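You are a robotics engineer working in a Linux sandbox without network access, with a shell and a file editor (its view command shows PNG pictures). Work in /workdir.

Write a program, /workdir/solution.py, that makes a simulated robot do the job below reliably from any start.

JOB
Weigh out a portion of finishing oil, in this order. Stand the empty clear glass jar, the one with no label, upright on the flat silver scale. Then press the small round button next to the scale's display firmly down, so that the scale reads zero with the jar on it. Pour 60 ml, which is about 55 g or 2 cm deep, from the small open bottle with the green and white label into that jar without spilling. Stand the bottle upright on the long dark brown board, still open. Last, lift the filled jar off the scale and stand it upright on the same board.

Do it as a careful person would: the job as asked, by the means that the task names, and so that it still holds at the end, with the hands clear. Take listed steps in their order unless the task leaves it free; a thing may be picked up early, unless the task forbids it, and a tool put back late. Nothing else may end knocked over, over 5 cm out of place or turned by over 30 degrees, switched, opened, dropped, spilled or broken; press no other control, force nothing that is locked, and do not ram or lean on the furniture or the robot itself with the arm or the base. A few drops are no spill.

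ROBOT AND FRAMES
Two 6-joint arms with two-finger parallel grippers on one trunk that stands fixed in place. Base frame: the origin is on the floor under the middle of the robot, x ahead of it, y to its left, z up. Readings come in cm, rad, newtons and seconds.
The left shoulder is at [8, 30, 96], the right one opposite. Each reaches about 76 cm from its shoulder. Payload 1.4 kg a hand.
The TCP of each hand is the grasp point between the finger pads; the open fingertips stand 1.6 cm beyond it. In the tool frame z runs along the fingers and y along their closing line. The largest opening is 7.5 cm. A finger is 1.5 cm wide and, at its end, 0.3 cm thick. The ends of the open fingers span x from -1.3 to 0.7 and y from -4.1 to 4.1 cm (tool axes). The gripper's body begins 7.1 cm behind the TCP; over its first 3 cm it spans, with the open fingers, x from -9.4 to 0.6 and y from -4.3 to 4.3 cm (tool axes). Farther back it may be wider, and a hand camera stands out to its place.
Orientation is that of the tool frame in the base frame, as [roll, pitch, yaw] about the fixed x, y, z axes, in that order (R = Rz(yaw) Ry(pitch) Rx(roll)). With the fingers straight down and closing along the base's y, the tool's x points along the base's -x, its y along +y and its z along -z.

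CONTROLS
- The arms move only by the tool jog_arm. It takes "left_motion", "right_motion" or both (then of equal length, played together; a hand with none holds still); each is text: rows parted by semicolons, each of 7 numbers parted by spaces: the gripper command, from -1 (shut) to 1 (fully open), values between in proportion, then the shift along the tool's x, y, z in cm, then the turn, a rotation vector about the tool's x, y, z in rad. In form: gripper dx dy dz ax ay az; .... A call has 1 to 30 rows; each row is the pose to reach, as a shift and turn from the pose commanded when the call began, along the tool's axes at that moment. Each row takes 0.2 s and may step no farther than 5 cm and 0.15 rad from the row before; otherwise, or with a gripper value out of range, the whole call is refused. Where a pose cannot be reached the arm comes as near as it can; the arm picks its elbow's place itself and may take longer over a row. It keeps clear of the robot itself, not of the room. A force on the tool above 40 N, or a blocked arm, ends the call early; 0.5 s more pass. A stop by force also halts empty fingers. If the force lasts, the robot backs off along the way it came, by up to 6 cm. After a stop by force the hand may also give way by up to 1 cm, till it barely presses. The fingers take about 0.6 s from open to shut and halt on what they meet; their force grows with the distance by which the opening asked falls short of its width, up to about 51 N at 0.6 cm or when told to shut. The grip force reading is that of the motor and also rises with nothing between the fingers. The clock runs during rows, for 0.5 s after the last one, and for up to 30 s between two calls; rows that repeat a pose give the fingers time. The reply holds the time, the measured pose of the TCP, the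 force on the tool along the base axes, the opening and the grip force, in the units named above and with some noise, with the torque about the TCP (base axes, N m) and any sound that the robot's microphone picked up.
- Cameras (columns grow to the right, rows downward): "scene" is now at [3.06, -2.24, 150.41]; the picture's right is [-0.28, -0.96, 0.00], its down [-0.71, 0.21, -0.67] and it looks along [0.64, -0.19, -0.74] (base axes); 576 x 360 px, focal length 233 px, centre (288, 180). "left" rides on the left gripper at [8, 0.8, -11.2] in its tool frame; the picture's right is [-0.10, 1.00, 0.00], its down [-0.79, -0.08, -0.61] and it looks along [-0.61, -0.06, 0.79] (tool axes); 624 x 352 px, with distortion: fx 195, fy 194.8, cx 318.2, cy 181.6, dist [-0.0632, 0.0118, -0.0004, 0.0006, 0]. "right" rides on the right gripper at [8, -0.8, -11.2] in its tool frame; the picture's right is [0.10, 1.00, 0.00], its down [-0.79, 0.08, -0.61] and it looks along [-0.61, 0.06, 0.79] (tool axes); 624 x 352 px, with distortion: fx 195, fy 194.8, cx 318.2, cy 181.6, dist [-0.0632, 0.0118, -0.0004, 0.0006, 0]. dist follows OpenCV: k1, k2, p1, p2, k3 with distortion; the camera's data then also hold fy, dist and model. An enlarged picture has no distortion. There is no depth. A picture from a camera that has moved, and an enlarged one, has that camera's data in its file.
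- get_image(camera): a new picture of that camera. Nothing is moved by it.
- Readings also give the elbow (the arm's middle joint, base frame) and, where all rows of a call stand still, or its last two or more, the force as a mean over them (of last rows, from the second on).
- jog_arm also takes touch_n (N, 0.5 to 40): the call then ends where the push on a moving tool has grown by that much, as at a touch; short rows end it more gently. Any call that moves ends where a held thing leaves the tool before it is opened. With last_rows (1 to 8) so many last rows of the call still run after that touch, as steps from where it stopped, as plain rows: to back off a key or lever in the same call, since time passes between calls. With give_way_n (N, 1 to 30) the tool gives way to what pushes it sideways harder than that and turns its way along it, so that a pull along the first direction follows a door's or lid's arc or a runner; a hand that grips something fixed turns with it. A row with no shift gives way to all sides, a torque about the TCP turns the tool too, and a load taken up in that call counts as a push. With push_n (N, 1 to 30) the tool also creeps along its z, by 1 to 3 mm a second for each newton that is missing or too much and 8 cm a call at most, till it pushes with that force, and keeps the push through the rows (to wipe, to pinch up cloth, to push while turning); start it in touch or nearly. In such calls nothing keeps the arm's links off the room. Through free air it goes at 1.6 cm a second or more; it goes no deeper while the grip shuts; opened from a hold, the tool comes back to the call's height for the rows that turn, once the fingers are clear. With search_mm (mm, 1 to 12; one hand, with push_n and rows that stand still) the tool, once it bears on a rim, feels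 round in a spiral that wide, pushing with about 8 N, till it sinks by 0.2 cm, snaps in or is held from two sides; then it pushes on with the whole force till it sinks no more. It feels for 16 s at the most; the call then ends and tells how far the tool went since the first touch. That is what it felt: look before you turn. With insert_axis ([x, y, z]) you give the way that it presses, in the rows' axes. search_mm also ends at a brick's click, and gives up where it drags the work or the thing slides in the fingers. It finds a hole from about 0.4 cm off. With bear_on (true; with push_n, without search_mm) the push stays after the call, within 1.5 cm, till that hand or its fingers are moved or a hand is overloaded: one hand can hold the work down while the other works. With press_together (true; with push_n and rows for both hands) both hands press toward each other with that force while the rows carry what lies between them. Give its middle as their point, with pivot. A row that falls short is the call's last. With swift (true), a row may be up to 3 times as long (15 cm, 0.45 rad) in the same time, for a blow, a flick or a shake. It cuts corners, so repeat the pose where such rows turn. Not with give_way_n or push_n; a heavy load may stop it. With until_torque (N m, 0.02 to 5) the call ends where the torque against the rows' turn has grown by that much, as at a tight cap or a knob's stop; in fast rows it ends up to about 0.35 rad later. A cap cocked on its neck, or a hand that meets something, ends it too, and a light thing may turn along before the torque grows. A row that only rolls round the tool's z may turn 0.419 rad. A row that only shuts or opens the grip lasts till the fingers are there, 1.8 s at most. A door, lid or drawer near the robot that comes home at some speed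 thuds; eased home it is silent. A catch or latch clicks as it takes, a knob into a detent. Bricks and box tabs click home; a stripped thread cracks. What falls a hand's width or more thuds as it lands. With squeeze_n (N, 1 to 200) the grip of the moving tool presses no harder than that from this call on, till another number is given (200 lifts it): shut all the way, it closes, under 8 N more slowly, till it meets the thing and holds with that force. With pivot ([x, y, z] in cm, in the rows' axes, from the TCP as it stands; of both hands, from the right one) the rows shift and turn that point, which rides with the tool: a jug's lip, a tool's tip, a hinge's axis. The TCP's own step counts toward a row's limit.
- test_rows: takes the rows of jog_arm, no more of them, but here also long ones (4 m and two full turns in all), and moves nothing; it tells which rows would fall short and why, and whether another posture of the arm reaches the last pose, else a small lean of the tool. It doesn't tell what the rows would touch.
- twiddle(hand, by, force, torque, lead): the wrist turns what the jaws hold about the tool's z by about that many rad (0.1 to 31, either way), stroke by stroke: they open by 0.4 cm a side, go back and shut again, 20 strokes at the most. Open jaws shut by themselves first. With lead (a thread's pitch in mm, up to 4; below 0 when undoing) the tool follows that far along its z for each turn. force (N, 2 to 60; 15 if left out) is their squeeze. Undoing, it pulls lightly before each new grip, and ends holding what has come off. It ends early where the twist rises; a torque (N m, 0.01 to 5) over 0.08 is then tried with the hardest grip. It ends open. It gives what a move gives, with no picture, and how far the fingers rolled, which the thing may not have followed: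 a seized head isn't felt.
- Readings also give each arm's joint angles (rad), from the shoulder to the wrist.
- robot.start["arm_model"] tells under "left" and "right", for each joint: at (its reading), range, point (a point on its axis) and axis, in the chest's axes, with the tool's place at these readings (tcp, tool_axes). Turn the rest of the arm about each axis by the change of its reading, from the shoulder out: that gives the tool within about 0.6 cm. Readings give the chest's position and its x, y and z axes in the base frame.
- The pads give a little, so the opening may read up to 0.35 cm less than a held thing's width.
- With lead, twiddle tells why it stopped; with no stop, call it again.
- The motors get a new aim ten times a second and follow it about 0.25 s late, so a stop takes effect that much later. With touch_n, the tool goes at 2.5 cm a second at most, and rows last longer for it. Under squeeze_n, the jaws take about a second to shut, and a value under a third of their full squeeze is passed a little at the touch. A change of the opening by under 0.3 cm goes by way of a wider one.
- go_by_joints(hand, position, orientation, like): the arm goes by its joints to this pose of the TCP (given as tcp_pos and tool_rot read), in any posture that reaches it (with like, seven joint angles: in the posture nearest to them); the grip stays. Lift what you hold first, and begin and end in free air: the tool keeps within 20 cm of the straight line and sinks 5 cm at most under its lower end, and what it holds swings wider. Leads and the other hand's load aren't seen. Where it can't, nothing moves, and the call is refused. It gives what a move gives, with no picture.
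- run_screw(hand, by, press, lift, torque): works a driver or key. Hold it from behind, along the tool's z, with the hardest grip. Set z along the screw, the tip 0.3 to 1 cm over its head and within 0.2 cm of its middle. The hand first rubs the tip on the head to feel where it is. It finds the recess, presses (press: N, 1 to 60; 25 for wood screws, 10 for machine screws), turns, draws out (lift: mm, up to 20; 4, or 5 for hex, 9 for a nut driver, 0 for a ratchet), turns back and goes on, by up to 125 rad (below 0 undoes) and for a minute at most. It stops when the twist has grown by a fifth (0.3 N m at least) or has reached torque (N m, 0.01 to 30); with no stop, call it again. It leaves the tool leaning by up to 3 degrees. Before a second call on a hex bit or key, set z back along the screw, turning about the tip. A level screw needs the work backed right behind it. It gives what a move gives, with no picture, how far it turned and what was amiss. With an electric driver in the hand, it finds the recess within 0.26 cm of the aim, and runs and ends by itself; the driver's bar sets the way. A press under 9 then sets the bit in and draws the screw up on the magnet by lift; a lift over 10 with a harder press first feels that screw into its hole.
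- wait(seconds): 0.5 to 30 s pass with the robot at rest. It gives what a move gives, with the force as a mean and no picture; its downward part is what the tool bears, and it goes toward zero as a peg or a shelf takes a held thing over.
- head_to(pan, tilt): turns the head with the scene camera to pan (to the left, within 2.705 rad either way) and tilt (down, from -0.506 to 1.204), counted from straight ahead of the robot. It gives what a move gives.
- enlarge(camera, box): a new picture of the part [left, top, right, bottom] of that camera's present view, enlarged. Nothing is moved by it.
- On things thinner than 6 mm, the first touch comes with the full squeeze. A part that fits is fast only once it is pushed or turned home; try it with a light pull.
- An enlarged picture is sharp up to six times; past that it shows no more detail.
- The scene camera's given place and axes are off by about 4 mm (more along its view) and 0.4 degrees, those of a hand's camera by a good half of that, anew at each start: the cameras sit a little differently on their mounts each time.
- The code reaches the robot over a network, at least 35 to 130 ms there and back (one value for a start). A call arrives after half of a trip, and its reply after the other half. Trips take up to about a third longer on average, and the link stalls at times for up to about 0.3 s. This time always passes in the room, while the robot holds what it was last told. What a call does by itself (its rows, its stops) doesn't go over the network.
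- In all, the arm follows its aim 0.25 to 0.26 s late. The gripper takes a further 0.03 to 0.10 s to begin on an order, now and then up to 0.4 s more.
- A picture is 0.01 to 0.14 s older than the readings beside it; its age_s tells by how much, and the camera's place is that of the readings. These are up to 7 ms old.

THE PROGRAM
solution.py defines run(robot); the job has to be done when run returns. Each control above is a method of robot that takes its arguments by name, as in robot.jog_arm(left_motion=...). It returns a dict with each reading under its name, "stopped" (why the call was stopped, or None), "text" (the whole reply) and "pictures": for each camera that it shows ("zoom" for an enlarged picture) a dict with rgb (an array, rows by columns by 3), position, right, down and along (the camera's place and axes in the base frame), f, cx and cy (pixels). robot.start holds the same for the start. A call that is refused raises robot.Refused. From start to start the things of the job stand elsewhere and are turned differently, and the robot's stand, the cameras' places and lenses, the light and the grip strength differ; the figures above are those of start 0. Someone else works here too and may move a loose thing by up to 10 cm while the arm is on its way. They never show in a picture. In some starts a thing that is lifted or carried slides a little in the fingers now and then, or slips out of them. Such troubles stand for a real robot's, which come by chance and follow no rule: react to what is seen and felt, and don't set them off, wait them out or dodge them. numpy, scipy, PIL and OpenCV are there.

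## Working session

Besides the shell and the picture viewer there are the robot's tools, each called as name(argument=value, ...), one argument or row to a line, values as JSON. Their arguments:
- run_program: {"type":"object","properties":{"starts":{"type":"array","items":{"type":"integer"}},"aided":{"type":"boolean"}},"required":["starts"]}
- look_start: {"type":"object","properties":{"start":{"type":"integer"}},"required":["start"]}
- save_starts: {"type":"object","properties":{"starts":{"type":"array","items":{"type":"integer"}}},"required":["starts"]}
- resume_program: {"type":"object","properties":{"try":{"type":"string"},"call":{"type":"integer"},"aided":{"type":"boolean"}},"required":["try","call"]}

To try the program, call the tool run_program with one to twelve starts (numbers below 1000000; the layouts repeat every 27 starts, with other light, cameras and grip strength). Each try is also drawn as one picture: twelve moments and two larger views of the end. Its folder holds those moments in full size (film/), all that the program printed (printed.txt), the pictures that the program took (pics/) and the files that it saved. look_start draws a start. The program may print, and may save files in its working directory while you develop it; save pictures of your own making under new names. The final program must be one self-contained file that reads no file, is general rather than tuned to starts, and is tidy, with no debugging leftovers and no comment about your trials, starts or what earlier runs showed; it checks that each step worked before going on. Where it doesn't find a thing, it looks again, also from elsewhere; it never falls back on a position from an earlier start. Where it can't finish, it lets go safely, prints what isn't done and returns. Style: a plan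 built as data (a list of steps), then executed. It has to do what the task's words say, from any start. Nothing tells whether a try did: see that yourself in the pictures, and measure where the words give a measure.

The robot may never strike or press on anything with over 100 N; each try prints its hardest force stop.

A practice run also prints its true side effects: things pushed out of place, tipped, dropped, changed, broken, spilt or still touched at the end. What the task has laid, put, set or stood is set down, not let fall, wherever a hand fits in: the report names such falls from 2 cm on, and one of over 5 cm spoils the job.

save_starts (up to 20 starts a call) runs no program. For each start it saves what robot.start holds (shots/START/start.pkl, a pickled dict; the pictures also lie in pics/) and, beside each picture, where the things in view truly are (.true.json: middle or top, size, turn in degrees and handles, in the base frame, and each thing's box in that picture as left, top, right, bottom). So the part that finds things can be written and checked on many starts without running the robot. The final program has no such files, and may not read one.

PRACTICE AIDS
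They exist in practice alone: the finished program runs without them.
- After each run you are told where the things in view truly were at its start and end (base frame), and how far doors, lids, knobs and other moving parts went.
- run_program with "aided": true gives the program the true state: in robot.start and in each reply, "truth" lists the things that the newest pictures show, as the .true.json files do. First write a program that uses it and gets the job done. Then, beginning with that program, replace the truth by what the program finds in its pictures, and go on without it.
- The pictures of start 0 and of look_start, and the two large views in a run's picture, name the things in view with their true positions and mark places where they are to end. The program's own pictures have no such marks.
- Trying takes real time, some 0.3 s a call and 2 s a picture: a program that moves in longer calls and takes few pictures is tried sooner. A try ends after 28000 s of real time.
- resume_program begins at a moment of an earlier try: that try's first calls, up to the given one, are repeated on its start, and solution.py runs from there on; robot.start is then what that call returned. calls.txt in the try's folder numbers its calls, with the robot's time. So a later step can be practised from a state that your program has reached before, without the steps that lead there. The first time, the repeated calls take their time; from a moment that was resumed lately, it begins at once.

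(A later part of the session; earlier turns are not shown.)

```bash
cd /workdir; ls -R runs/002_start0; cat runs/002_start0/calls.txt; grep -v -E '^(left|right|chest)_' runs/002_start0/printed.txt | cut -c1-900 | head -40
```

```text
runs/002_start0:
calls.txt
film
film.png
pics
printed.txt
solution.py

runs/002_start0/film:
00_0s.png
01_0s.png
02_0s.png
03_1s.png
04_1s.png
05_1s.png
06_1s.png
07_1s.png
08_1s.png
09_4s.png
10_4s.png
11_4s.png

runs/002_start0/pics:
000_left.json
000_left.png
000_right.json
000_right.png
000_scene.json
000_scene.png
002_scene.json
002_scene.png
003_zoom.json
003_zoom.png
004_zoom.json
004_zoom.png
005_zoom.json
005_zoom.png
006_zoom.json
006_zoom.png
007_zoom.json
007_zoom.png
008_zoom.json
008_zoom.png
1 1.2 s head_to
2 1.2 s get_image
3 1.3 s enlarge
4 1.4 s enlarge
5 1.4 s enlarge
6 1.5 s enlarge
7 1.6 s enlarge
8 1.7 s enlarge
9 2.9 s jog_arm
10 2.9 s test_rows
11 4.0 s wait
<class 'list'>
['Refused', 'start']
dict_keys(['stopped', 'text', 'clock', 'left_tcp_pos', 'left_tool_rot', 'left_wrist_force', 'left_torque', 'left_gripper_width', 'left_grip_force', 'left_joint angles', 'left_elbow', 'right_tcp_pos', 'right_tool_rot', 'right_wrist_force', 'right_torque', 'right_gripper_width', 'right_grip_force', 'right_joint angles', 'right_elbow', 'chest position', 'chest axes', 'head pan, tilt', 'truth', 'pictures']) clock: 1.2
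chest position: [0.01, -0.01, 96.0]
chest axes: [[1.0, 0.0, 0.0], [0.0, 1.0, 0.0], [0.0, 0.0, 1.0]]
head pan, tilt: [-0.099, 0.799]
dict_keys(['stopped', 'text', 'taken', 'truth', 'pictures']) taken
6.00 times; it has an f, cx and cy of its own {'position': array([  3.54,  -0.82, 150.68]), 'right': array([-0.0997, -0.995 ,  0.    ]), 'down': array([-0.7135,  0.0715, -0.697 ]), 'along': array([ 0.6935, -0.0695, -0.7171]), 'f': 1397.8, 'cx': -66.0, 'cy': 246.0, 'age_s': 0.079, 'rgb': (360, 576, 3)}
6.00 times; it has an f, cx and cy of its own {'position': array([  3.54,  -0.82, 150.68]), 'right': array([-0.0997, -0.995 ,  0.    ]), 'down': array([-0.7135,  0.0715, -0.697 ]), 'along': array([ 0.6935, -0.0695, -0.7171]), 'f': 1397.8, 'cx': 486.0, 'cy': 318.0, 'age_s': 0.092, 'rgb': (360, 576, 3)}
6.00 times; it has an f, cx and cy of its own {'position': array([  3.54,  -0.82, 150.68]), 'right': array([-0.0997, -0.995 ,  0.    ]), 'down': array([-0.7135,  0.0715, -0.697 ]), 'along': array([ 0.6935, -0.0695, -0.7171]), 'f': 1397.8, 'cx': 222.0, 'cy': 168.0, 'age_s': 0.085, 'rgb': (360, 576, 3)}
12.00 times; it has an f, cx and cy of its own {'position': array([  3.54,  -0.82, 150.68]), 'right': array([-0.0997, -0.995 ,  0.    ]), 'down': array([-0.7135,  0.0715, -0.697 ]), 'along': array([ 0.6935, -0.0695, -0.7171]), 'f': 2795.5, 'cx': -84.0, 'cy': -24.0, 'age_s': 0.098, 'rgb': (360, 576, 3)}
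2.40 times; it has an f, cx and cy of its own {'position': array([  3.54,  -0.82, 150.68]), 'right': array([-0.0997, -0.995 ,  0.    ]), 'down': array([-0.7135,  0.0715, -0.697 ]), 'along': array([ 0.6935, -0.0695, -0.7171]), 'f': 559.1, 'cx': 319.2, 'cy': 192.0, 'age_s': 0.091, 'rgb': (360, 576, 3)}
1.32 times; it has an f, cx and cy of its own {'position': array([31.74, 30.71, 99.85]), 'right': array([ 1.084e-01,  9.941e-01, -4.000e-04]), 'down': array([ 0.7878, -0.0857,  0.61  ]), 'along': array([ 0.6064, -0.0665, -0.7924]), 'f': 257.6, 'cx': 302.3, 'cy': 111.9, 'age_s': 0.069, 'rgb': (350, 624, 3)}
dict_keys(['stopped', 'text', 'clock', 'left_tcp_pos', 'left_tool_rot', 'left_wrist_force', 'left_torque', 'left_gripper_width', 'left_grip_force', 'left_joint angles', 'left_elbow', 'right_tcp_pos', 'right_tool_rot', 'right_wrist_force', 'right_torque', 'right_gripper_width', 'right_grip_force', 'right_joint angles', 'right_elbow', "left joints allow a turn about the tool's z of", 'chest position', 'chest axes', 'head pan, tilt', 'truth', 'pictures']) clock: 2.9
left joints allow a turn about the tool's z of: [2.094, -2.094]
chest position: [0.01, -0.01, 96.0]
chest axes: [[1.0, 0.0, 0.0], [0.0, 1.0, 0.0], [0.0, 0.0, 1.0]]
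head pan, tilt: [-0.099, 0.799] []
dict_keys(['stopped', 'text', 'left hand would fall short', 'truth', 'pictures']) left hand would fall short: row 1, 2, 3 (row 1: joint 4 at its end (1 is at the shoulder); short by 3.8 cm and 0.0 rad; no clear posture reaches the last pose from here; it does with the tool turned by [0.0, -0.524, 0.0] rad about the base axes) []
dict_keys(['stopped', 'text', 'clock', 'left_tcp_pos', 'left_tool_rot', 'left_wrist_force', 'left_mean force', 'left_torque', 'left_gripper_width', 'left_grip_force', 'left_joint angles', 'left_elbow', 'right_tcp_pos', 'right_tool_rot', 'right_wrist_force', 'right_mean force', 'right_torque', 'right_gripper_width', 'right_grip_force', 'right_joint angles', 'right_elbow', 'chest position', 'chest axes', 'head pan, tilt', 'truth', 'pictures']) clock: 4.0
chest position: [0.01, -0.01, 96.0]
chest axes: [[1.0, 0.0, 0.0], [0.0, 1.0, 0.0], [0.0, 0.0, 1.0]]
head pan, tilt: [-0.099, 0.799] []
```

```bash
cd /workdir; cat > mont.py <<'EOF'
import sys,cv2,numpy as np
def mont(files,cols,out,scale=1.0,label=True):
    ims=[cv2.imread(f) if isinstance(f,str) else f for f in files]
    ims=[cv2.resize(i,None,fx=scale,fy=scale,interpolation=cv2.INTER_AREA if scale<1 else cv2.INTER_CUBIC) for i in ims]
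    h=max(i.shape[0] for i in ims); w=max(i.shape[1] for i in ims)
    rows=(len(ims)+cols-1)//cols
    M=np.zeros((rows*h,cols*w,3),np.uint8)
    for k,i in enumerate(ims):
        if i.ndim==2: i=cv2.cvtColor(i,cv2.COLOR_GRAY2BGR)
        y,x=k//cols*h,k%cols*w
        M[y:y+i.shape[0],x:x+i.shape[1]]=i
        if label and isinstance(files[k],str): cv2.putText(M,files[k].replace('runs/','').replace('pics/','').replace('.png',''),(x+3,y+12),0,0.4,(0,255,255),1)
    cv2.imwrite(out,M)
if __name__=='__main__':
    mont(sys.argv[3:],int(sys.argv[1]),'/workdir/tmp/m.png',float(sys.argv[2]))
EOF
python3 mont.py 2 1.4 runs/002_start0/pics/00[3-6]_zoom.png
```

```text
(no output)
```

View /workdir/tmp/m.png

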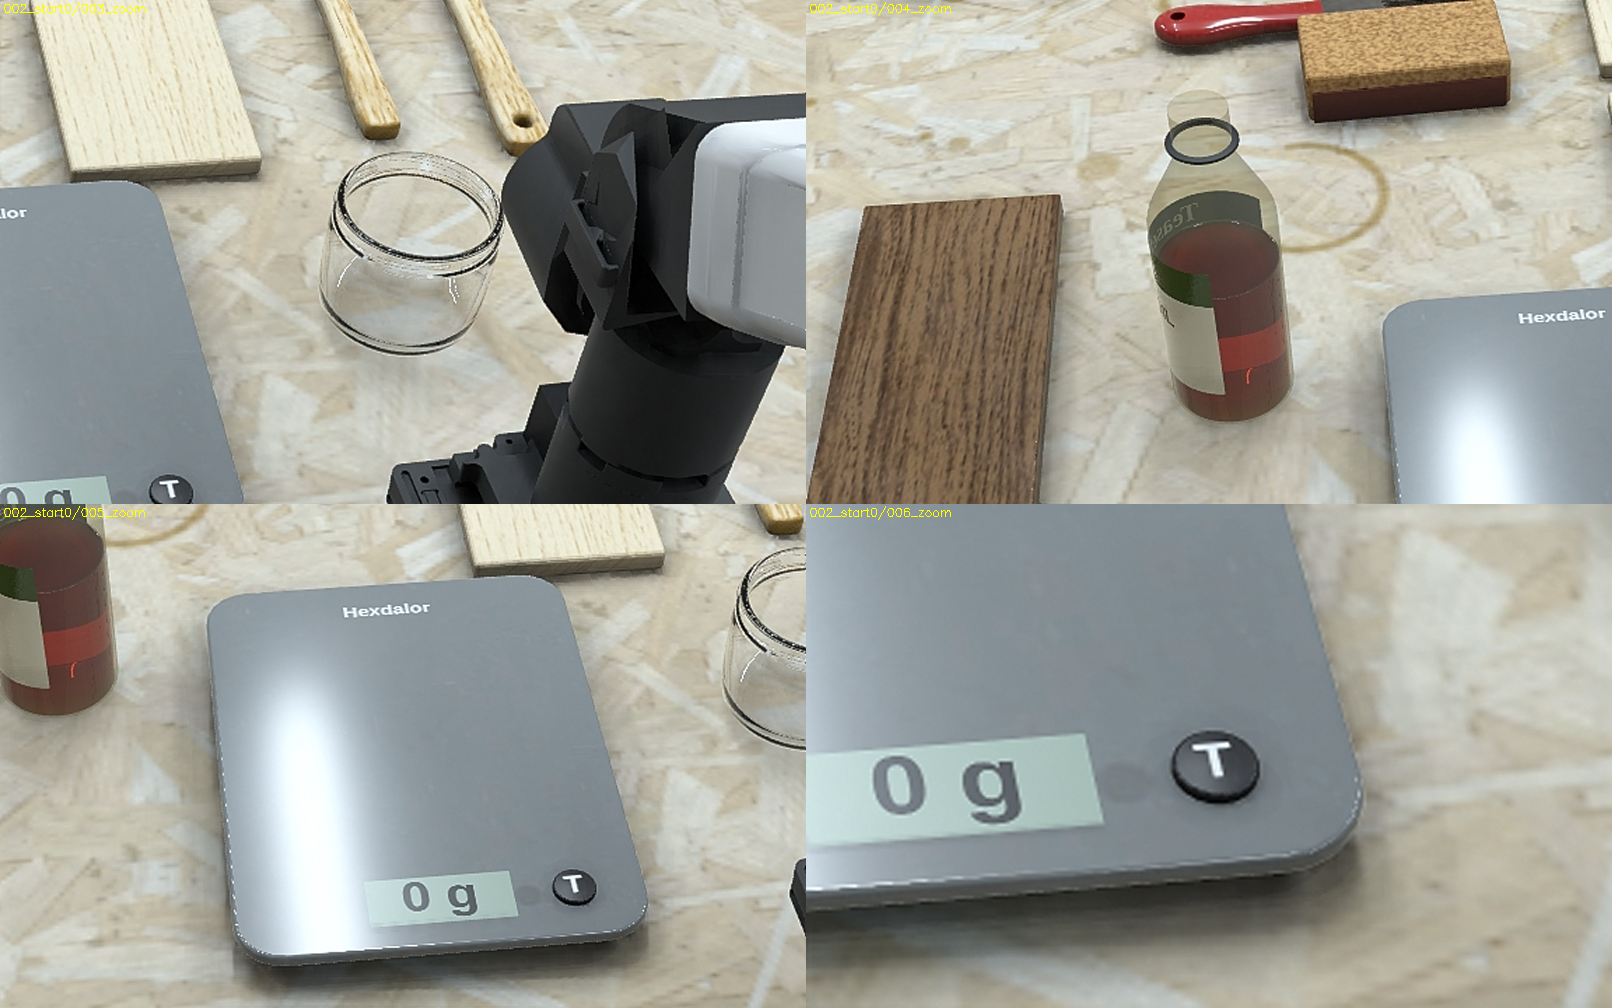

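```bash
cd /workdir; mkdir -p exp; cat > exp/lib0.py <<'EOF'
import numpy as np, pickle, cv2
from scipy.spatial.transform import Rotation as Rot
np.set_printoptions(precision=2,suppress=True,linewidth=200)
SIDE={'left':1,'right':-1}
def Rx(a): return Rot.from_rotvec([a,0,0]).as_matrix()
def Ry(a): return Rot.from_rotvec([0,a,0]).as_matrix()
def Rz(a): return Rot.from_rotvec([0,0,a]).as_matrix()
def rv(R): return Rot.from_matrix(R).as_rotvec()
def Rv(v): return Rot.from_rotvec(v).as_matrix()
D=np.pi/180
def aim(az,dip): return Rz(az)@Ry(np.pi/2+dip)
L1,L2,L3,DEL=26.4,25.23,7.41,0.240
OFF=np.array([4.39,0,16.63])
def ik(hand,p,R):
    W=p-R@OFF-np.array([6,30*SIDE[hand],96])
    az=np.arctan2(W[1],W[0])
    th,a,b=Rot.from_matrix(Rz(-az)@R).as_euler('YXZ')
    th%=2*np.pi
    r=np.hypot(W[0],W[1])-2-L3*np.sin(th); z=W[2]-L3*np.cos(th)
    d=np.hypot(r,z)
    c=(d*d-L1*L1-L2*L2)/(2*L1*L2)
    if abs(c)>1: return None
    e=np.arccos(c)
    q2=np.arctan2(r,z)-np.arctan2(L2*np.sin(e),L1+L2*np.cos(e))
    q3=e+DEL
    s=-SIDE[hand]
    return np.array([s*az,q2,0,q3,th-q2-q3,np.pi/2+s*a,s*b])
def proj(p,X):
    d=np.array(X)-p['position']
    z=d@p['along']
    return p['cx']+p['f']*(d@p['right'])/z, p['cy']+p['f']*(d@p['down'])/z
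class Bot:
    def __init__(s,robot):
        s.r=robot; s.last=robot.start; s.log=[]; s.n=0
        s.cmd={h:s.pose(h) for h in SIDE}; s.grip={h:1 for h in SIDE}
        s.scene=robot.start['pictures'].get('scene')
        s.T={}
        for t in robot.start.get('truth',[]): s.T[t['name']]=t
    def call(s,name,**kw):
        r=getattr(s.r,name)(**kw); s.n+=1
        if 'left_tcp_pos' in r: s.last=r
        for t in r.get('truth',[]): s.T[t['name']]=t
        s.log.append((s.n,name,kw,{k:v for k,v in r.items() if k!='pictures'},dict(s.cmd)))
        pickle.dump(s.log,open('log.pkl','wb'))
        return r
    def pose(s,h):
        return np.array(s.last[h+'_tcp_pos']),Rot.from_euler('xyz',s.last[h+'_tool_rot']).as_matrix()
    def move(s,h,p,R=None,g=None,v=3.0,w=0.12,hold=1,**kw):
        p0,R0=s.cmd[h]; p=np.array(p,float)
        if R is None: R=R0
        if g is not None: s.grip[h]=g
        d=R0.T@(p-p0); a=rv(R0.T@R)
        n=int(max(1,np.ceil(np.linalg.norm(d)/v),np.ceil(np.linalg.norm(a)/w)))
        ts=[(i+1)/n for i in range(n)]+[1]*hold
        rows='; '.join(' '.join('%.4f'%x for x in [s.grip[h],*(d*t),*(a*t)]) for t in ts)
        r=s.call('jog_arm',**{h+'_motion':rows},**kw)
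        s.cmd[h]=(p,R)
        pm,Rm=s.pose(h)
        print(s.n,'move',h,p,'err',pm-p,'rot',rv(Rm@R.T)/D,'F',r[h+'_wrist_force'],'w',r[h+'_gripper_width'],r[h+'_grip_force'],r['stopped'], 'dq',np.array(r[h+'_joint angles'])-(ik(h,p,R) if ik(h,p,R) is not None else 0))
        return r
    def look(s,c='scene'):
        p=s.call('get_image',camera=c)['pictures'][c]
        if c=='scene': s.scene=p
        print(s.n,'look',c)
        return p
    def zoom(s,X,k=6):
        u,v=proj(s.scene,X); w,h=288/k,180/k
        u=np.clip(u,w,576-w); v=np.clip(v,h,360-h)
        p=s.call('enlarge',camera='scene',box=[int(u-w),int(v-h),int(u-w)+int(2*w),int(v-h)+int(2*h)])['pictures']['zoom']
        print(s.n,'zoom',X,k)
        return p
    def ready(s):
        for h in SIDE:
            p,R=s.cmd[h]
            s.move(h,p+[-3,0,9])
            s.move(h,[37,SIDE[h]*52,110],aim(SIDE[h]*35*D,35*D))
EOF
cat exp/lib0.py > solution.py; cat >> solution.py <<'EOF'
def run(robot):
    b=Bot(robot)
    b.ready()
    b.call('head_to',pan=-0.1,tilt=0.8)
    b.look()
    J=np.array(b.T['clean spare jar']['centre']); B=np.array(b.T['linseed oil bottle']['centre']); S=np.array(b.T['bench scale pan']['top'])
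    for x in (58,85):
        for y in (20,-5,-30): b.zoom([x,y,88],4)
    R=aim(0,40*D)
    b.move('right',[J[0]-10,J[1],103],R)
    b.look('right'); b.zoom(b.pose('right')[0],3)
    b.move('right',[J[0]-7,J[1],95],R)
    b.look('right'); b.zoom(b.pose('right')[0],4)
    b.move('right',[J[0],J[1],99],R)
    b.look('right'); b.zoom(b.pose('right')[0],4)
    R=aim(15*D,65*D)
    b.move('right',[S[0]-11,S[1]-5.5,96],R,g=-1)
    b.look('right'); b.zoom(b.pose('right')[0],4)
    R=aim(20*D,40*D)
    b.move('right',[S[0],S[1],97],R,g=1)
    b.look('right'); b.zoom(b.pose('right')[0],4)
    b.move('right',[50,-20,108],R)
    b.move('right',[37,-52,110],aim(-35*D,35*D))
    az=np.arctan2(B[1]-30,B[0]-6); u=np.array([np.cos(az),np.sin(az),0])
    R=aim(az,25*D)
    b.move('left',B-10*u+[0,0,12],R)
    b.look('left'); b.zoom(b.pose('left')[0],3)
    b.move('left',B-8*u+[0,0,2],R)
    b.look('left'); b.zoom(b.pose('left')[0],4)
    b.move('left',B-10*u+[0,0,16],R)
    az=-35*D; u=np.array([np.cos(az),np.sin(az),0])
    b.move('left',[55,-5,112],Rv(u*80*D)@aim(az,22*D))
    b.move('left',[57,-7,102])
    b.look('left'); b.zoom(b.pose('left')[0],3)
    b.move('right',[48,-28,102],aim(70*D,40*D))
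    b.look('right'); b.look()
    b.move('left',[57,-7,102],aim(-20*D,22*D))
    b.look('right'); b.look('left')
    b.call('enlarge',camera='right',box=[156,50,468,226])
EOF
```

```text
(no output)
```

run_program(
  starts=[0],
  aided=true,
)

```text
start 0: the program ran to its end; ended at 47 s after 47 calls; force stops 0; side effects: none; picture: runs/003_start0/film.png
truly, at the start (base frame, cm): clean spare jar middle [64.3, -29.3, 91.2], turned 15.0 degrees; bench scale pan top [63.3, -11.0, 89.8], turned -90.0 degrees; bench scale tare button middle [52.9, -16.5, 89.9], slid to -0.0 (shut 0.0, open 0.2); linseed oil bottle middle [69.2, 4.5, 95.9], turned 156.0 degrees; walnut board middle [67.0, 18.0, 88.6], turned 0.0 degrees; lid middle [55.0, 29.0, 88.8], turned -90.0 degrees; bench scale middle [61.5, -11.0, 88.9], turned -90.0 degrees; scoop drawer middle [66.6, 29.8, 72.3], slid to 0.0 (shut 0.0, open 33.0); abrasives drawer middle [66.6, -17.7, 72.3], slid to 0.0 (shut 0.0, open 33.0); wax drawer middle [66.6, -57.7, 72.3], slid to 0.0 (shut 0.0, open 33.0); bare ash butter board middle [81.5, -20.5, 88.6], turned 0.0 degrees; vice screw bar middle [41.5, -75.0, 92.6], turned to 0.0 degrees (shut 0.0, open 200.0)
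truly, at the end (base frame, cm): clean spare jar middle [64.3, -29.3, 91.2], turned 15.0 degrees; bench scale pan top [63.3, -11.0, 89.8], turned -90.0 degrees; bench scale tare button middle [52.9, -16.5, 89.9], slid to -0.0 (shut 0.0, open 0.2); linseed oil bottle middle [69.2, 4.5, 95.9], turned 156.0 degrees; walnut board middle [67.0, 18.0, 88.6], turned 0.0 degrees; bench scale middle [61.5, -11.0, 88.9], turned -90.0 degrees; bare ash butter board middle [81.5, -20.5, 88.6], turned 0.0 degrees; abrasives drawer middle [66.6, -17.7, 72.3], slid to 0.0 (shut 0.0, open 33.0); sanding block middle [92.5, -5.0, 89.5], turned -87.0 degrees; lid middle [55.0, 29.0, 88.8], turned -90.0 degrees; finished stirring paddle middle [88.0, -32.1, 88.6], turned 0.0 degrees; oil brush middle [98.5, -1.0, 88.8], turned -86.0 degrees
truly, parts that move: bench scale tare button slides from 0 (shut) to 2 (open) mm: -0 at the start, -0 to -0 on the way, -0 at the end; scoop drawer slides from 0 (shut) to 330 (open) mm: 0 at the start, 0 to 0 on the way, 0 at the end; abrasives drawer slides from 0 (shut) to 330 (open) mm: 0 at the start, 0 to 0 on the way, 0 at the end; wax drawer slides from 0 (shut) to 330 (open) mm: 0 at the start, 0 to 0 on the way, 0 at the end; vice screw bar turns from 0 (shut) to 200 (open) degrees: 0 at the start, 0 to 0 on the way, 0 at the end; vice jaw slides from 0 (shut) to 80 (open) mm: 0 at the start, 0 to 0 on the way, 0 at the end
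29.52 103.03] 3
16 move right [ 57.3 -29.3  95. ] err [ 0.23 -0.15  0.55] rot [ 0.2  -0.82 -0.47] F [-0.8, 0.1, 1.5] w 7.52 0.1 None dq [-0.   -0.    0.   -0.01 -0.    0.    0.01]
17 look right
18 zoom [ 57.53 -29.45  95.55] 4
19 move right [ 64.3 -29.3  99. ] err [-0.12 -0.13  0.41] rot [ 0.2  -0.82 -0.53] F [-7.3, 0.7, -2.4] w 7.52 0.1 None dq [-0.   -0.02  0.    0.02 -0.01  0.    0.01]
20 look right
21 zoom [ 64.18 -29.43  99.41] 4
22 move right [ 52.3 -16.5  96. ] err [-0.1  -0.07 -0.05] rot [-0.05 -0.11  0.24] F [4.2, 0.3, 0.4] w 0.0 36.0 None dq [-0.   -0.01  0.    0.02 -0.01 -0.   -0.01]
23 look right
24 zoom [ 52.2  -16.57  95.95] 4
25 move right [ 63.3 -11.   97. ] err [-0.17 -0.31  0.18] rot [-0.11  0.24 -0.74] F [-9.2, -3.4, -2.0] w 7.47 0.0 None dq [-0.   -0.01  0.    0.    0.01  0.01  0.01]
26 look right
27 zoom [ 63.13 -11.31  97.18] 4
28 move right [ 50. -20. 108.] err [0.35 0.17 0.12] rot [ 0.01 -0.32 -0.2 ] F [4.1, -0.3, 1.1] w 7.47 0.2 None dq [ 0.    0.01  0.   -0.01 -0.    0.01  0.  ]
29 move right [ 37. -52. 110.] err [-0.24  0.3  -0.25] rot [0.13 0.39 0.25] F [-1.8, 2.2, -4.4] w 7.47 0.0 None dq [ 0.   -0.01  0.    0.01  0.    0.   -0.  ]
30 move left [ 59.93   8.24 107.9 ] err [-0.23  0.36  0.15] rot [-0.11 -0.05  0.61] F [-5.5, 2.7, -2.4] w 7.52 0.1 None dq [-0.   -0.01  0.    0.02 -0.    0.01  0.01]
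31 look left
32 zoom [ 59.7    8.6  108.05] 3
33 move left [61.78  7.49 97.9 ] err [0.07 0.13 0.83] rot [-0.37 -0.63  0.56] F [1.0, 0.6, 2.3] w 7.52 0.1 None dq [-0.   -0.01  0.   -0.01  0.01  0.01  0.01]
34 look left
35 zoom [61.85  7.62 98.73] 4
36 move left [ 59.93   8.24 111.9 ] err [ 0.39  0.1  -0.82] rot [0.1  0.48 0.61] F [-1.4, 0.6, -1.8] w 7.52 0.1 None dq [-0.    0.02  0.    0.   -0.01  0.01  0.01]
37 move left [ 55.  -5. 112.] err [-0.14  0.03  0.81] rot [-0.8  -0.62  0.12] F [-0.2, -0.2, 1.5] w 7.52 0.0 None dq [ 0.   -0.01  0.   -0.01  0.    0.    0.  ]
38 move left [ 57.  -7. 102.] err [-0.2  -0.02  0.46] rot [-0.29 -0.15  0.19] F [-1.3, 1.5, 1.2] w 7.52 0.1 None dq [ 0.01 -0.01  0.   -0.    0.01  0.01  0.  ]
39 look left
40 zoom [ 56.8   -7.02 102.46] 3
41 move right [ 48. -28. 102.] err [-0.1  -0.17  0.15] rot [-0.47 -0.17 -0.56] F [-1.9, 0.7, -0.7] w 7.47 0.0 None dq [-0.   -0.01  0.    0.01 -0.01  0.01  0.01]
42 look right
43 look scene
44 move left [ 57.  -7. 102.] err [-0.03 -0.08 -1.28] rot [1.36 0.57 0.14] F [0.9, -0.1, -1.9] w 7.52 0.0 None dq [ 0.01  0.02  0.    0.   -0.    0.01 -0.01]
45 look right
46 look left
```

```bash
cd /workdir; ls runs/003_start0; P=runs/003_start0/pics; python3 mont.py 3 1 $P/017_right.png $P/018_zoom.png $P/020_right.png $P/021_zoom.png $P/023_right.png $P/024_zoom.png $P/034_left.png $P/035_zoom.png $P/039_left.png $P/040_zoom.png $P/042_right.png $P/045_right.png
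```

```text
calls.txt
film
film.png
log.pkl
pics
printed.txt
solution.py[ WARN:0@0.006] global loadsave.cpp:275 findDecoder imread_('runs/003_start0/pics/017_right.png'): can't open/read file: check file path/integrity
[ WARN:0@0.006] global loadsave.cpp:275 findDecoder imread_('runs/003_start0/pics/018_zoom.png'): can't open/read file: check file path/integrity
[ WARN:0@0.006] global loadsave.cpp:275 findDecoder imread_('runs/003_start0/pics/020_right.png'): can't open/read file: check file path/integrity
[ WARN:0@0.006] global loadsave.cpp:275 findDecoder imread_('runs/003_start0/pics/021_zoom.png'): can't open/read file: check file path/integrity
[ WARN:0@0.006] global loadsave.cpp:275 findDecoder imread_('runs/003_start0/pics/023_right.png'): can't open/read file: check file path/integrity
[ WARN:0@0.006] global loadsave.cpp:275 findDecoder imread_('runs/003_start0/pics/024_zoom.png'): can't open/read file: check file path/integrity
[ WARN:0@0.006] global loadsave.cpp:275 findDecoder imread_('runs/003_start0/pics/034_left.png'): can't open/read file: check file path/integrity
[ WARN:0@0.006] global loadsave.cpp:275 findDecoder imread_('runs/003_start0/pics/035_zoom.png'): can't open/read file: check file path/integrity
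[ WARN:0@0.006] global loadsave.cpp:275 findDecoder imread_('runs/003_start0/pics/039_left.png'): can't open/read file: check file path/integrity
[ WARN:0@0.006] global loadsave.cpp:275 findDecoder imread_('runs/003_start0/pics/040_zoom.png'): can't open/read file: check file path/integrity
[ WARN:0@0.006] global loadsave.cpp:275 findDecoder imread_('runs/003_start0/pics/042_right.png'): can't open/read file: check file path/integrity
[ WARN:0@0.006] global loadsave.cpp:275 findDecoder imread_('runs/003_start0/pics/045_right.png'): can't open/read file: check file path/integrity
Traceback (most recent call last):
  File "/workdir/mont.py", line 15, in <module>
    mont(sys.argv[3:],int(sys.argv[1]),'/workdir/tmp/m.png',float(sys.argv[2]))
    ~~~~^^^^^^^^^^^^^^^^^^^^^^^^^^^^^^^^^^^^^^^^^^^^^^^^^^^^^^^^^^^^^^^^^^^^^^^
  File "/workdir/mont.py", line 4, in mont
    ims=[cv2.resize(i,None,fx=scale,fy=scale,interpolation=cv2.INTER_AREA if scale<1 else cv2.INTER_CUBIC) for i in ims]
         ~~~~~~~~~~^^^^^^^^^^^^^^^^^^^^^^^^^^^^^^^^^^^^^^^^^^^^^^^^^^^^^^^^^^^^^^^^^^^^^^^^^^^^^^^^^^^^^^^
cv2.error: OpenCV(4.12.0) /io/opencv/modules/imgproc/src/resize.cpp:4208: error: (-215:Assertion failed) !ssize.empty() in function 'resize'
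```

View /workdir/tmp/m.png

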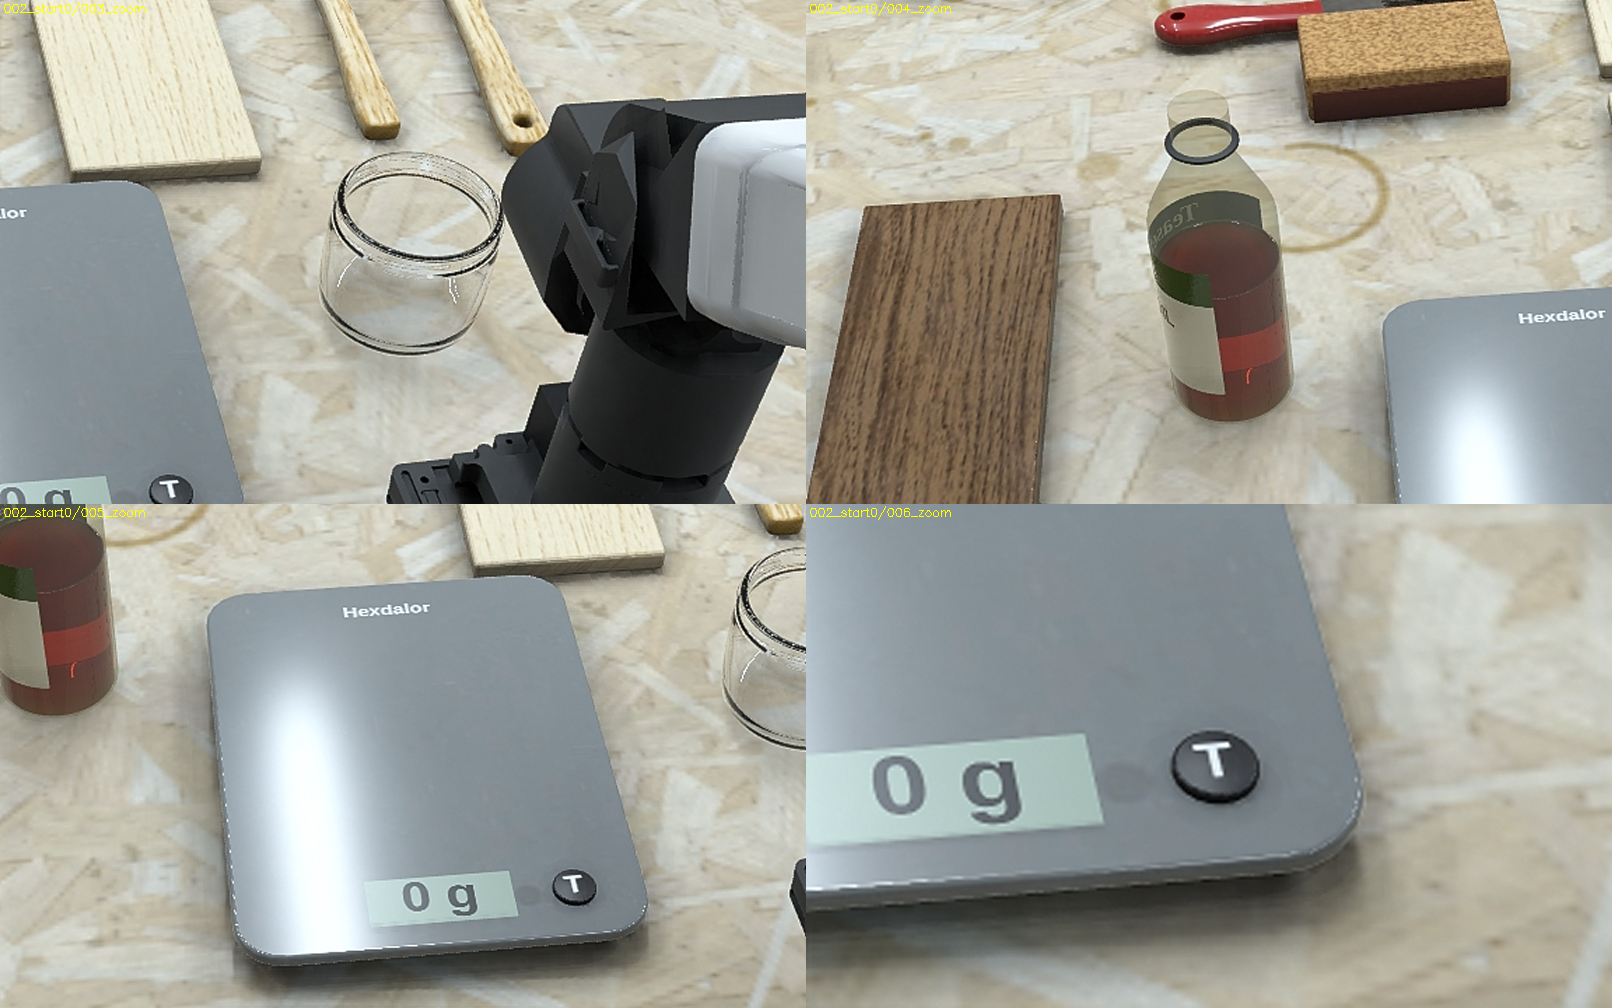

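```bash
cd /workdir; ls runs/003_start0/pics | grep png | tr '\n' ' '; head -22 runs/003_start0/printed.txt; df -h /workdir | tail -1
```

```text
000_left.png 000_right.png 000_scene.png 007_scene.png 008_zoom.png 009_zoom.png 010_zoom.png 011_zoom.png 012_zoom.png 013_zoom.png 015_right.png 016_zoom.png 018_right.png 019_zoom.png 022_right.png 023_zoom.png 025_right.png 026_zoom.png 028_right.png 029_zoom.png 035_left.png 036_zoom.png 038_left.png 039_zoom.png 044_left.png 045_zoom.png 048_right.png 049_scene.png 051_right.png 052_left.png 053_zoom.png 1 move left [36.67 29.85 97.58] err [-0.08  0.02 -0.47] rot [0.01 0.69 0.  ] F [-0.1, -0.1, -1.3] w 7.52 0.1 None dq [-0.    0.01  0.    0.01 -0.01  0.    0.  ]
2 move left [ 37.  52. 110.] err [ 0.   -0.04 -0.29] rot [ 0.14  0.58 -0.07] F [4.7, 1.4, 4.4] w 7.52 0.2 None dq [ 0.    0.    0.    0.01 -0.    0.01 -0.  ]
3 move right [ 36.77 -30.17  97.43] err [-0.16  0.03 -0.6 ] rot [-0.    0.92  0.07] F [0.5, -0.3, -2.2] w 7.52 0.0 None dq [ 0.    0.01  0.    0.01 -0.01  0.    0.  ]
4 move right [ 37. -52. 110.] err [ 0.16 -0.05 -0.08] rot [0.16 0.72 0.19] F [2.3, -1.5, 2.5] w 7.52 0.0 None dq [ 0.    0.01  0.   -0.01  0.01  0.   -0.  ]
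6 look scene
7 zoom [58, 20, 88] 4
8 zoom [58, -5, 88] 4
9 zoom [58, -30, 88] 4
10 zoom [85, 20, 88] 4
11 zoom [85, -5, 88] 4
12 zoom [85, -30, 88] 4
13 move right [ 54.3 -29.3 103. ] err [-0.17 -0.22  0.03] rot [ 0.21 -0.02 -0.59] F [-5.9, -1.5, -2.6] w 7.52 0.0 None dq [-0.   -0.01  0.    0.01 -0.    0.    0.01]
14 look right
15 zoom [ 54.13 -29.52 103.03] 3
16 move right [ 57.3 -29.3  95. ] err [ 0.23 -0.15  0.55] rot [ 0.2  -0.82 -0.47] F [-0.8, 0.1, 1.5] w 7.52 0.1 None dq [-0.   -0.    0.   -0.01 -0.    0.    0.01]
17 look right
18 zoom [ 57.53 -29.45  95.55] 4
19 move right [ 64.3 -29.3  99. ] err [-0.12 -0.13  0.41] rot [ 0.2  -0.82 -0.53] F [-7.3, 0.7, -2.4] w 7.52 0.1 None dq [-0.   -0.02  0.    0.02 -0.01  0.    0.01]
20 look right
21 zoom [ 64.18 -29.43  99.41] 4
22 move right [ 52.3 -16.5  96. ] err [-0.1  -0.07 -0.05] rot [-0.05 -0.11  0.24] F [4.2, 0.3, 0.4] w 0.0 36.0 None dq [-0.   -0.01  0.    0.02 -0.01 -0.   -0.01]
23 look right
/dev/vda        252G  1.4G   80G   2% /
```

```bash
cd /workdir; cat runs/003_start0/calls.txt | tr '\n' ';'; P=runs/003_start0/pics; python3 mont.py 3 1 $P/018_right.png $P/019_zoom.png $P/022_right.png $P/023_zoom.png $P/025_right.png $P/026_zoom.png $P/038_left.png $P/039_zoom.png $P/044_left.png $P/045_zoom.png $P/048_right.png $P/051_right.png
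```

```text
1 1.6 s jog_arm;2 4.4 s jog_arm;3 6.0 s jog_arm;4 8.8 s jog_arm;5 9.9 s head_to;6 10.0 s get_image;7 10.1 s enlarge;8 10.2 s enlarge;9 10.2 s enlarge;10 10.3 s enlarge;11 10.4 s enlarge;12 10.5 s enlarge;13 13.3 s jog_arm;14 13.3 s get_image;15 13.4 s enlarge;16 14.8 s jog_arm;17 14.9 s get_image;18 15.0 s enlarge;19 16.4 s jog_arm;20 16.4 s get_image;21 16.5 s enlarge;22 18.5 s jog_arm;23 18.6 s get_image;24 18.7 s enlarge;25 20.4 s jog_arm;26 20.5 s get_image;27 20.6 s enlarge;28 22.8 s jog_arm;29 25.9 s jog_arm;30 30.1 s jog_arm;31 30.2 s get_image;32 30.3 s enlarge;33 31.8 s jog_arm;34 31.9 s get_image;35 32.0 s enlarge;36 33.8 s jog_arm;37 37.0 s jog_arm;38 38.5 s jog_arm;39 38.8 s get_image;40 38.9 s enlarge;41 42.9 s jog_arm;42 43.0 s get_image;43 43.1 s get_image;44 46.2 s jog_arm;45 46.3 s get_image;46 46.4 s get_image;47 46.5 s enlarge;
```

View /workdir/tmp/m.png

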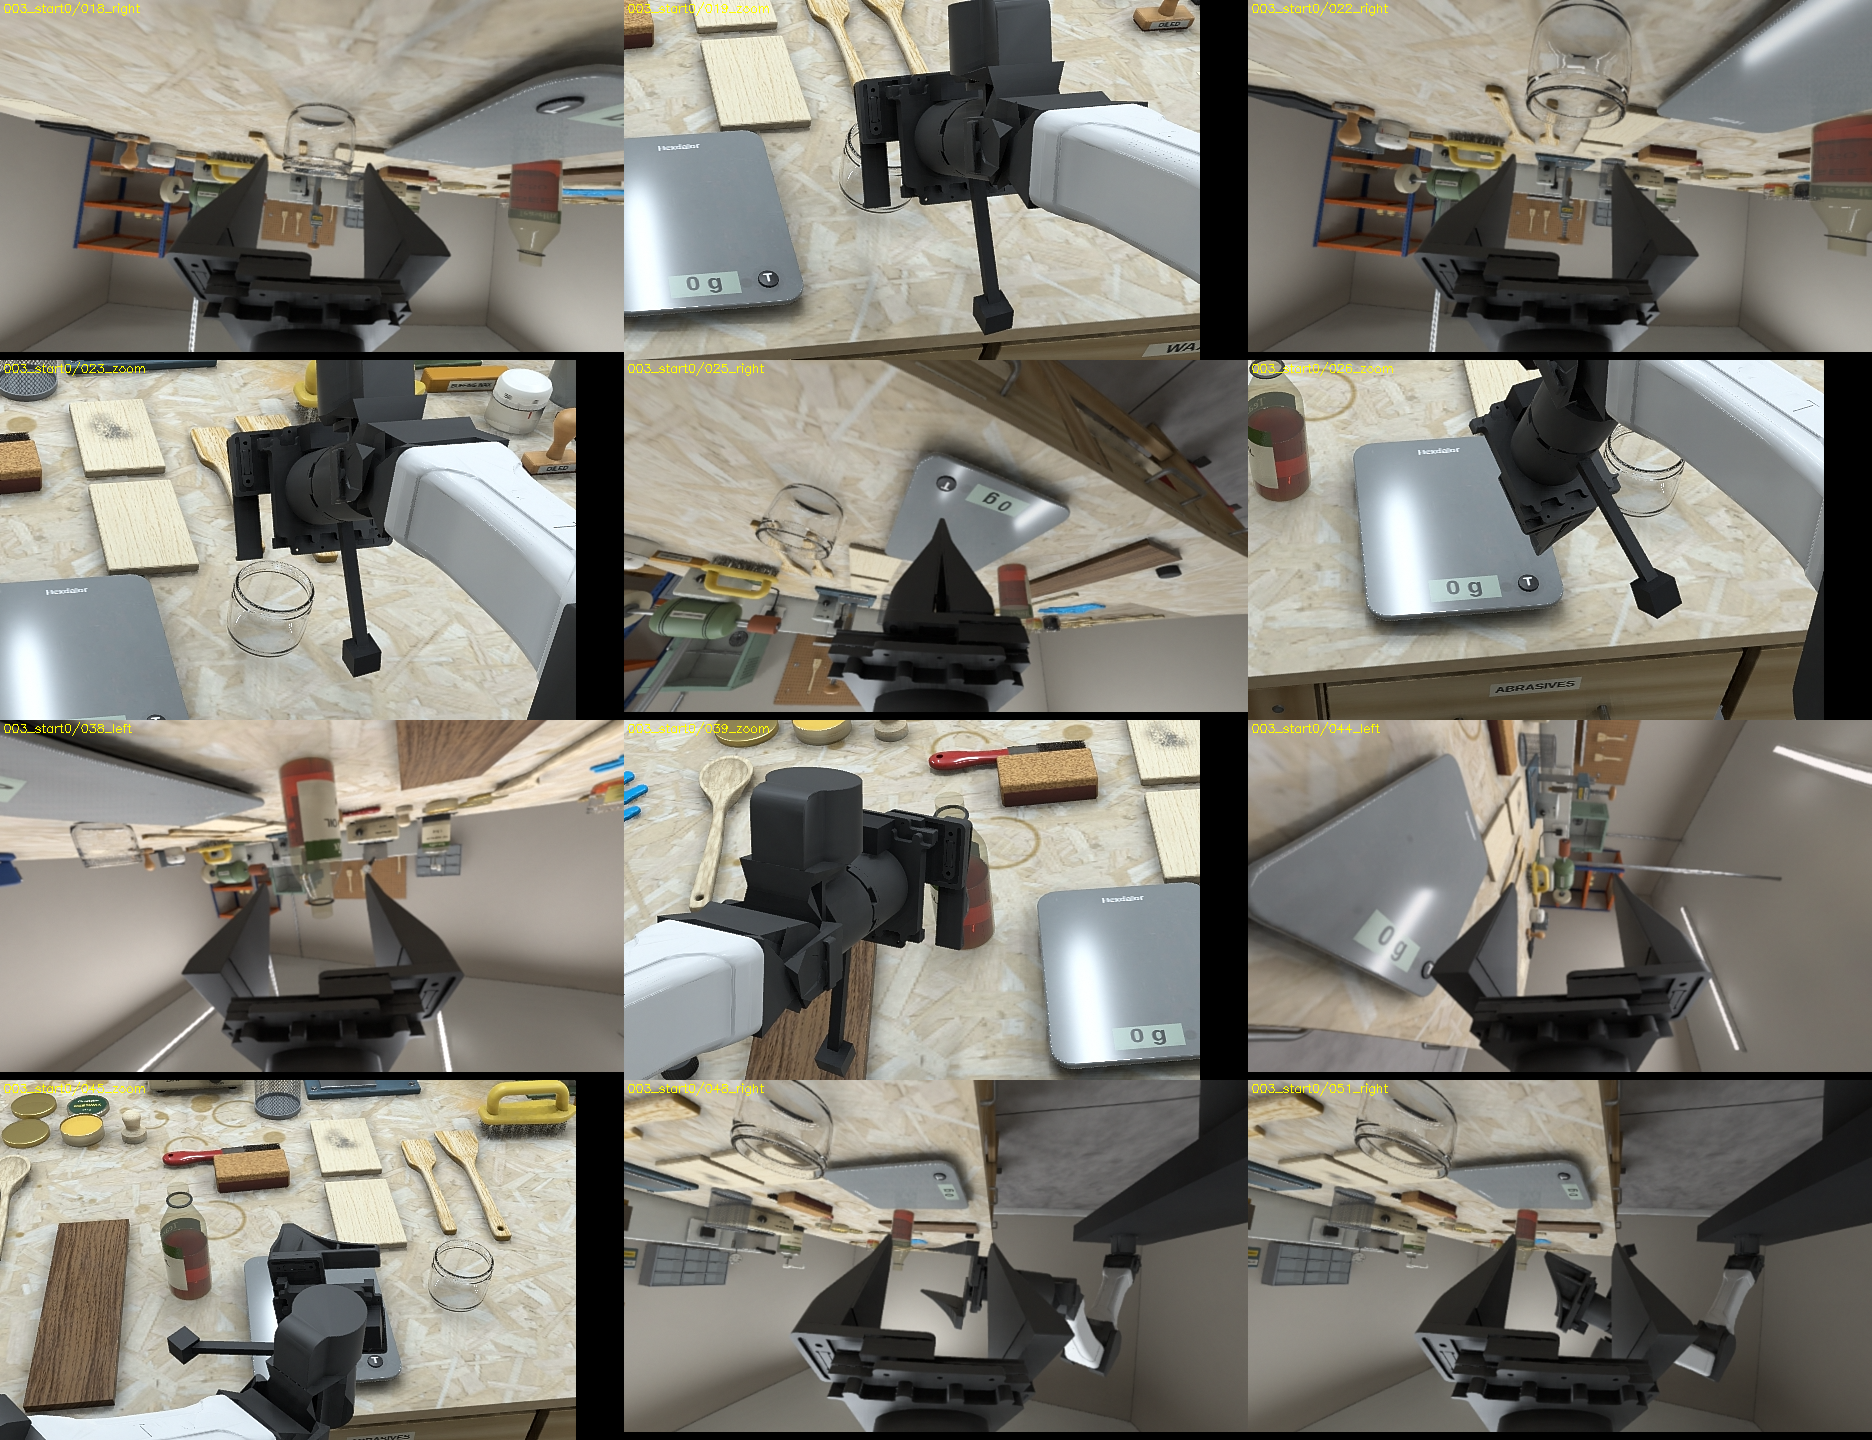

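```bash
cd /workdir; cat > exp/reg.py <<'EOF'
import sys,glob,json,time; sys.path.insert(0,'/workdir/exp'); sys.path.insert(0,'/workdir')
from lib0 import *
from mont import mont
from scipy.optimize import least_squares
def load(f):
    p=json.load(open(f.replace('.png','.json'))); p={k:(np.array(v) if isinstance(v,list) else v) for k,v in p.items()}
    p['rgb']=cv2.imread(f)[...,::-1].copy(); return p
class Cam:
    def __init__(s,p):
        s.rgb=p['rgb']; s.t=np.array(p['position'],float)
        u,_,vt=np.linalg.svd(np.stack([p['right'],p['down'],p['along']],1)); s.R=u@vt
        s.f=np.array([p['f'],p.get('fy',p['f'])]); s.c=np.array([p['cx'],p['cy']])-0.5; s.k=p.get('dist')
    def proj(s,X):
        Y=(np.asarray(X)-s.t)@s.R; z=np.maximum(Y[...,2],1e-3); x=Y[...,0]/z; y=Y[...,1]/z
        if s.k is not None:
            k1,k2,p1,p2,k3=s.k; r=x*x+y*y; g=1+r*(k1+r*(k2+r*k3))
            x,y=x*g+2*p1*x*y+p2*(r+2*x*x), y*g+p1*(r+2*y*y)+2*p2*x*y
        return np.stack([x,y],-1)*s.f+s.c
    def sample(s,X,img=None):
        uv=np.clip(s.proj(X),-1e4,1e4).astype(np.float32); h,w=s.rgb.shape[:2]
        ok=(uv[...,0]>=0)&(uv[...,0]<=w-1)&(uv[...,1]>=0)&(uv[...,1]<=h-1)
        return cv2.remap(s.rgb if img is None else img,uv[...,0],uv[...,1],cv2.INTER_LINEAR),ok
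def grid(x0,x1,y0,y1,z,s):
    x,y=np.meshgrid(np.arange(x1,x0,-s),np.arange(y1,y0,-s),indexing='ij')
    return np.stack([x,y,np.full_like(x,z)],-1)
if __name__=='__main__':
    P='runs/003_start0/pics/'
    G=grid(40,100,-55,40,88,0.1)
    M=np.zeros(G.shape,np.uint8)
    for i in [11,12,13,8,9,10]:
        im,ok=Cam(load(P+'%03d_zoom.png'%i)).sample(G); M[ok]=im[ok]
    out=[M]
    for f in ['015_right','018_right','025_right','035_left','038_left']:
        im,ok=Cam(load(P+f+'.png')).sample(G); out.append(im)
    mont([o[...,::-1] for o in out],2,'tmp/m.png',0.9)
EOF
python3 exp/reg.py
```

```text
(no output)
```

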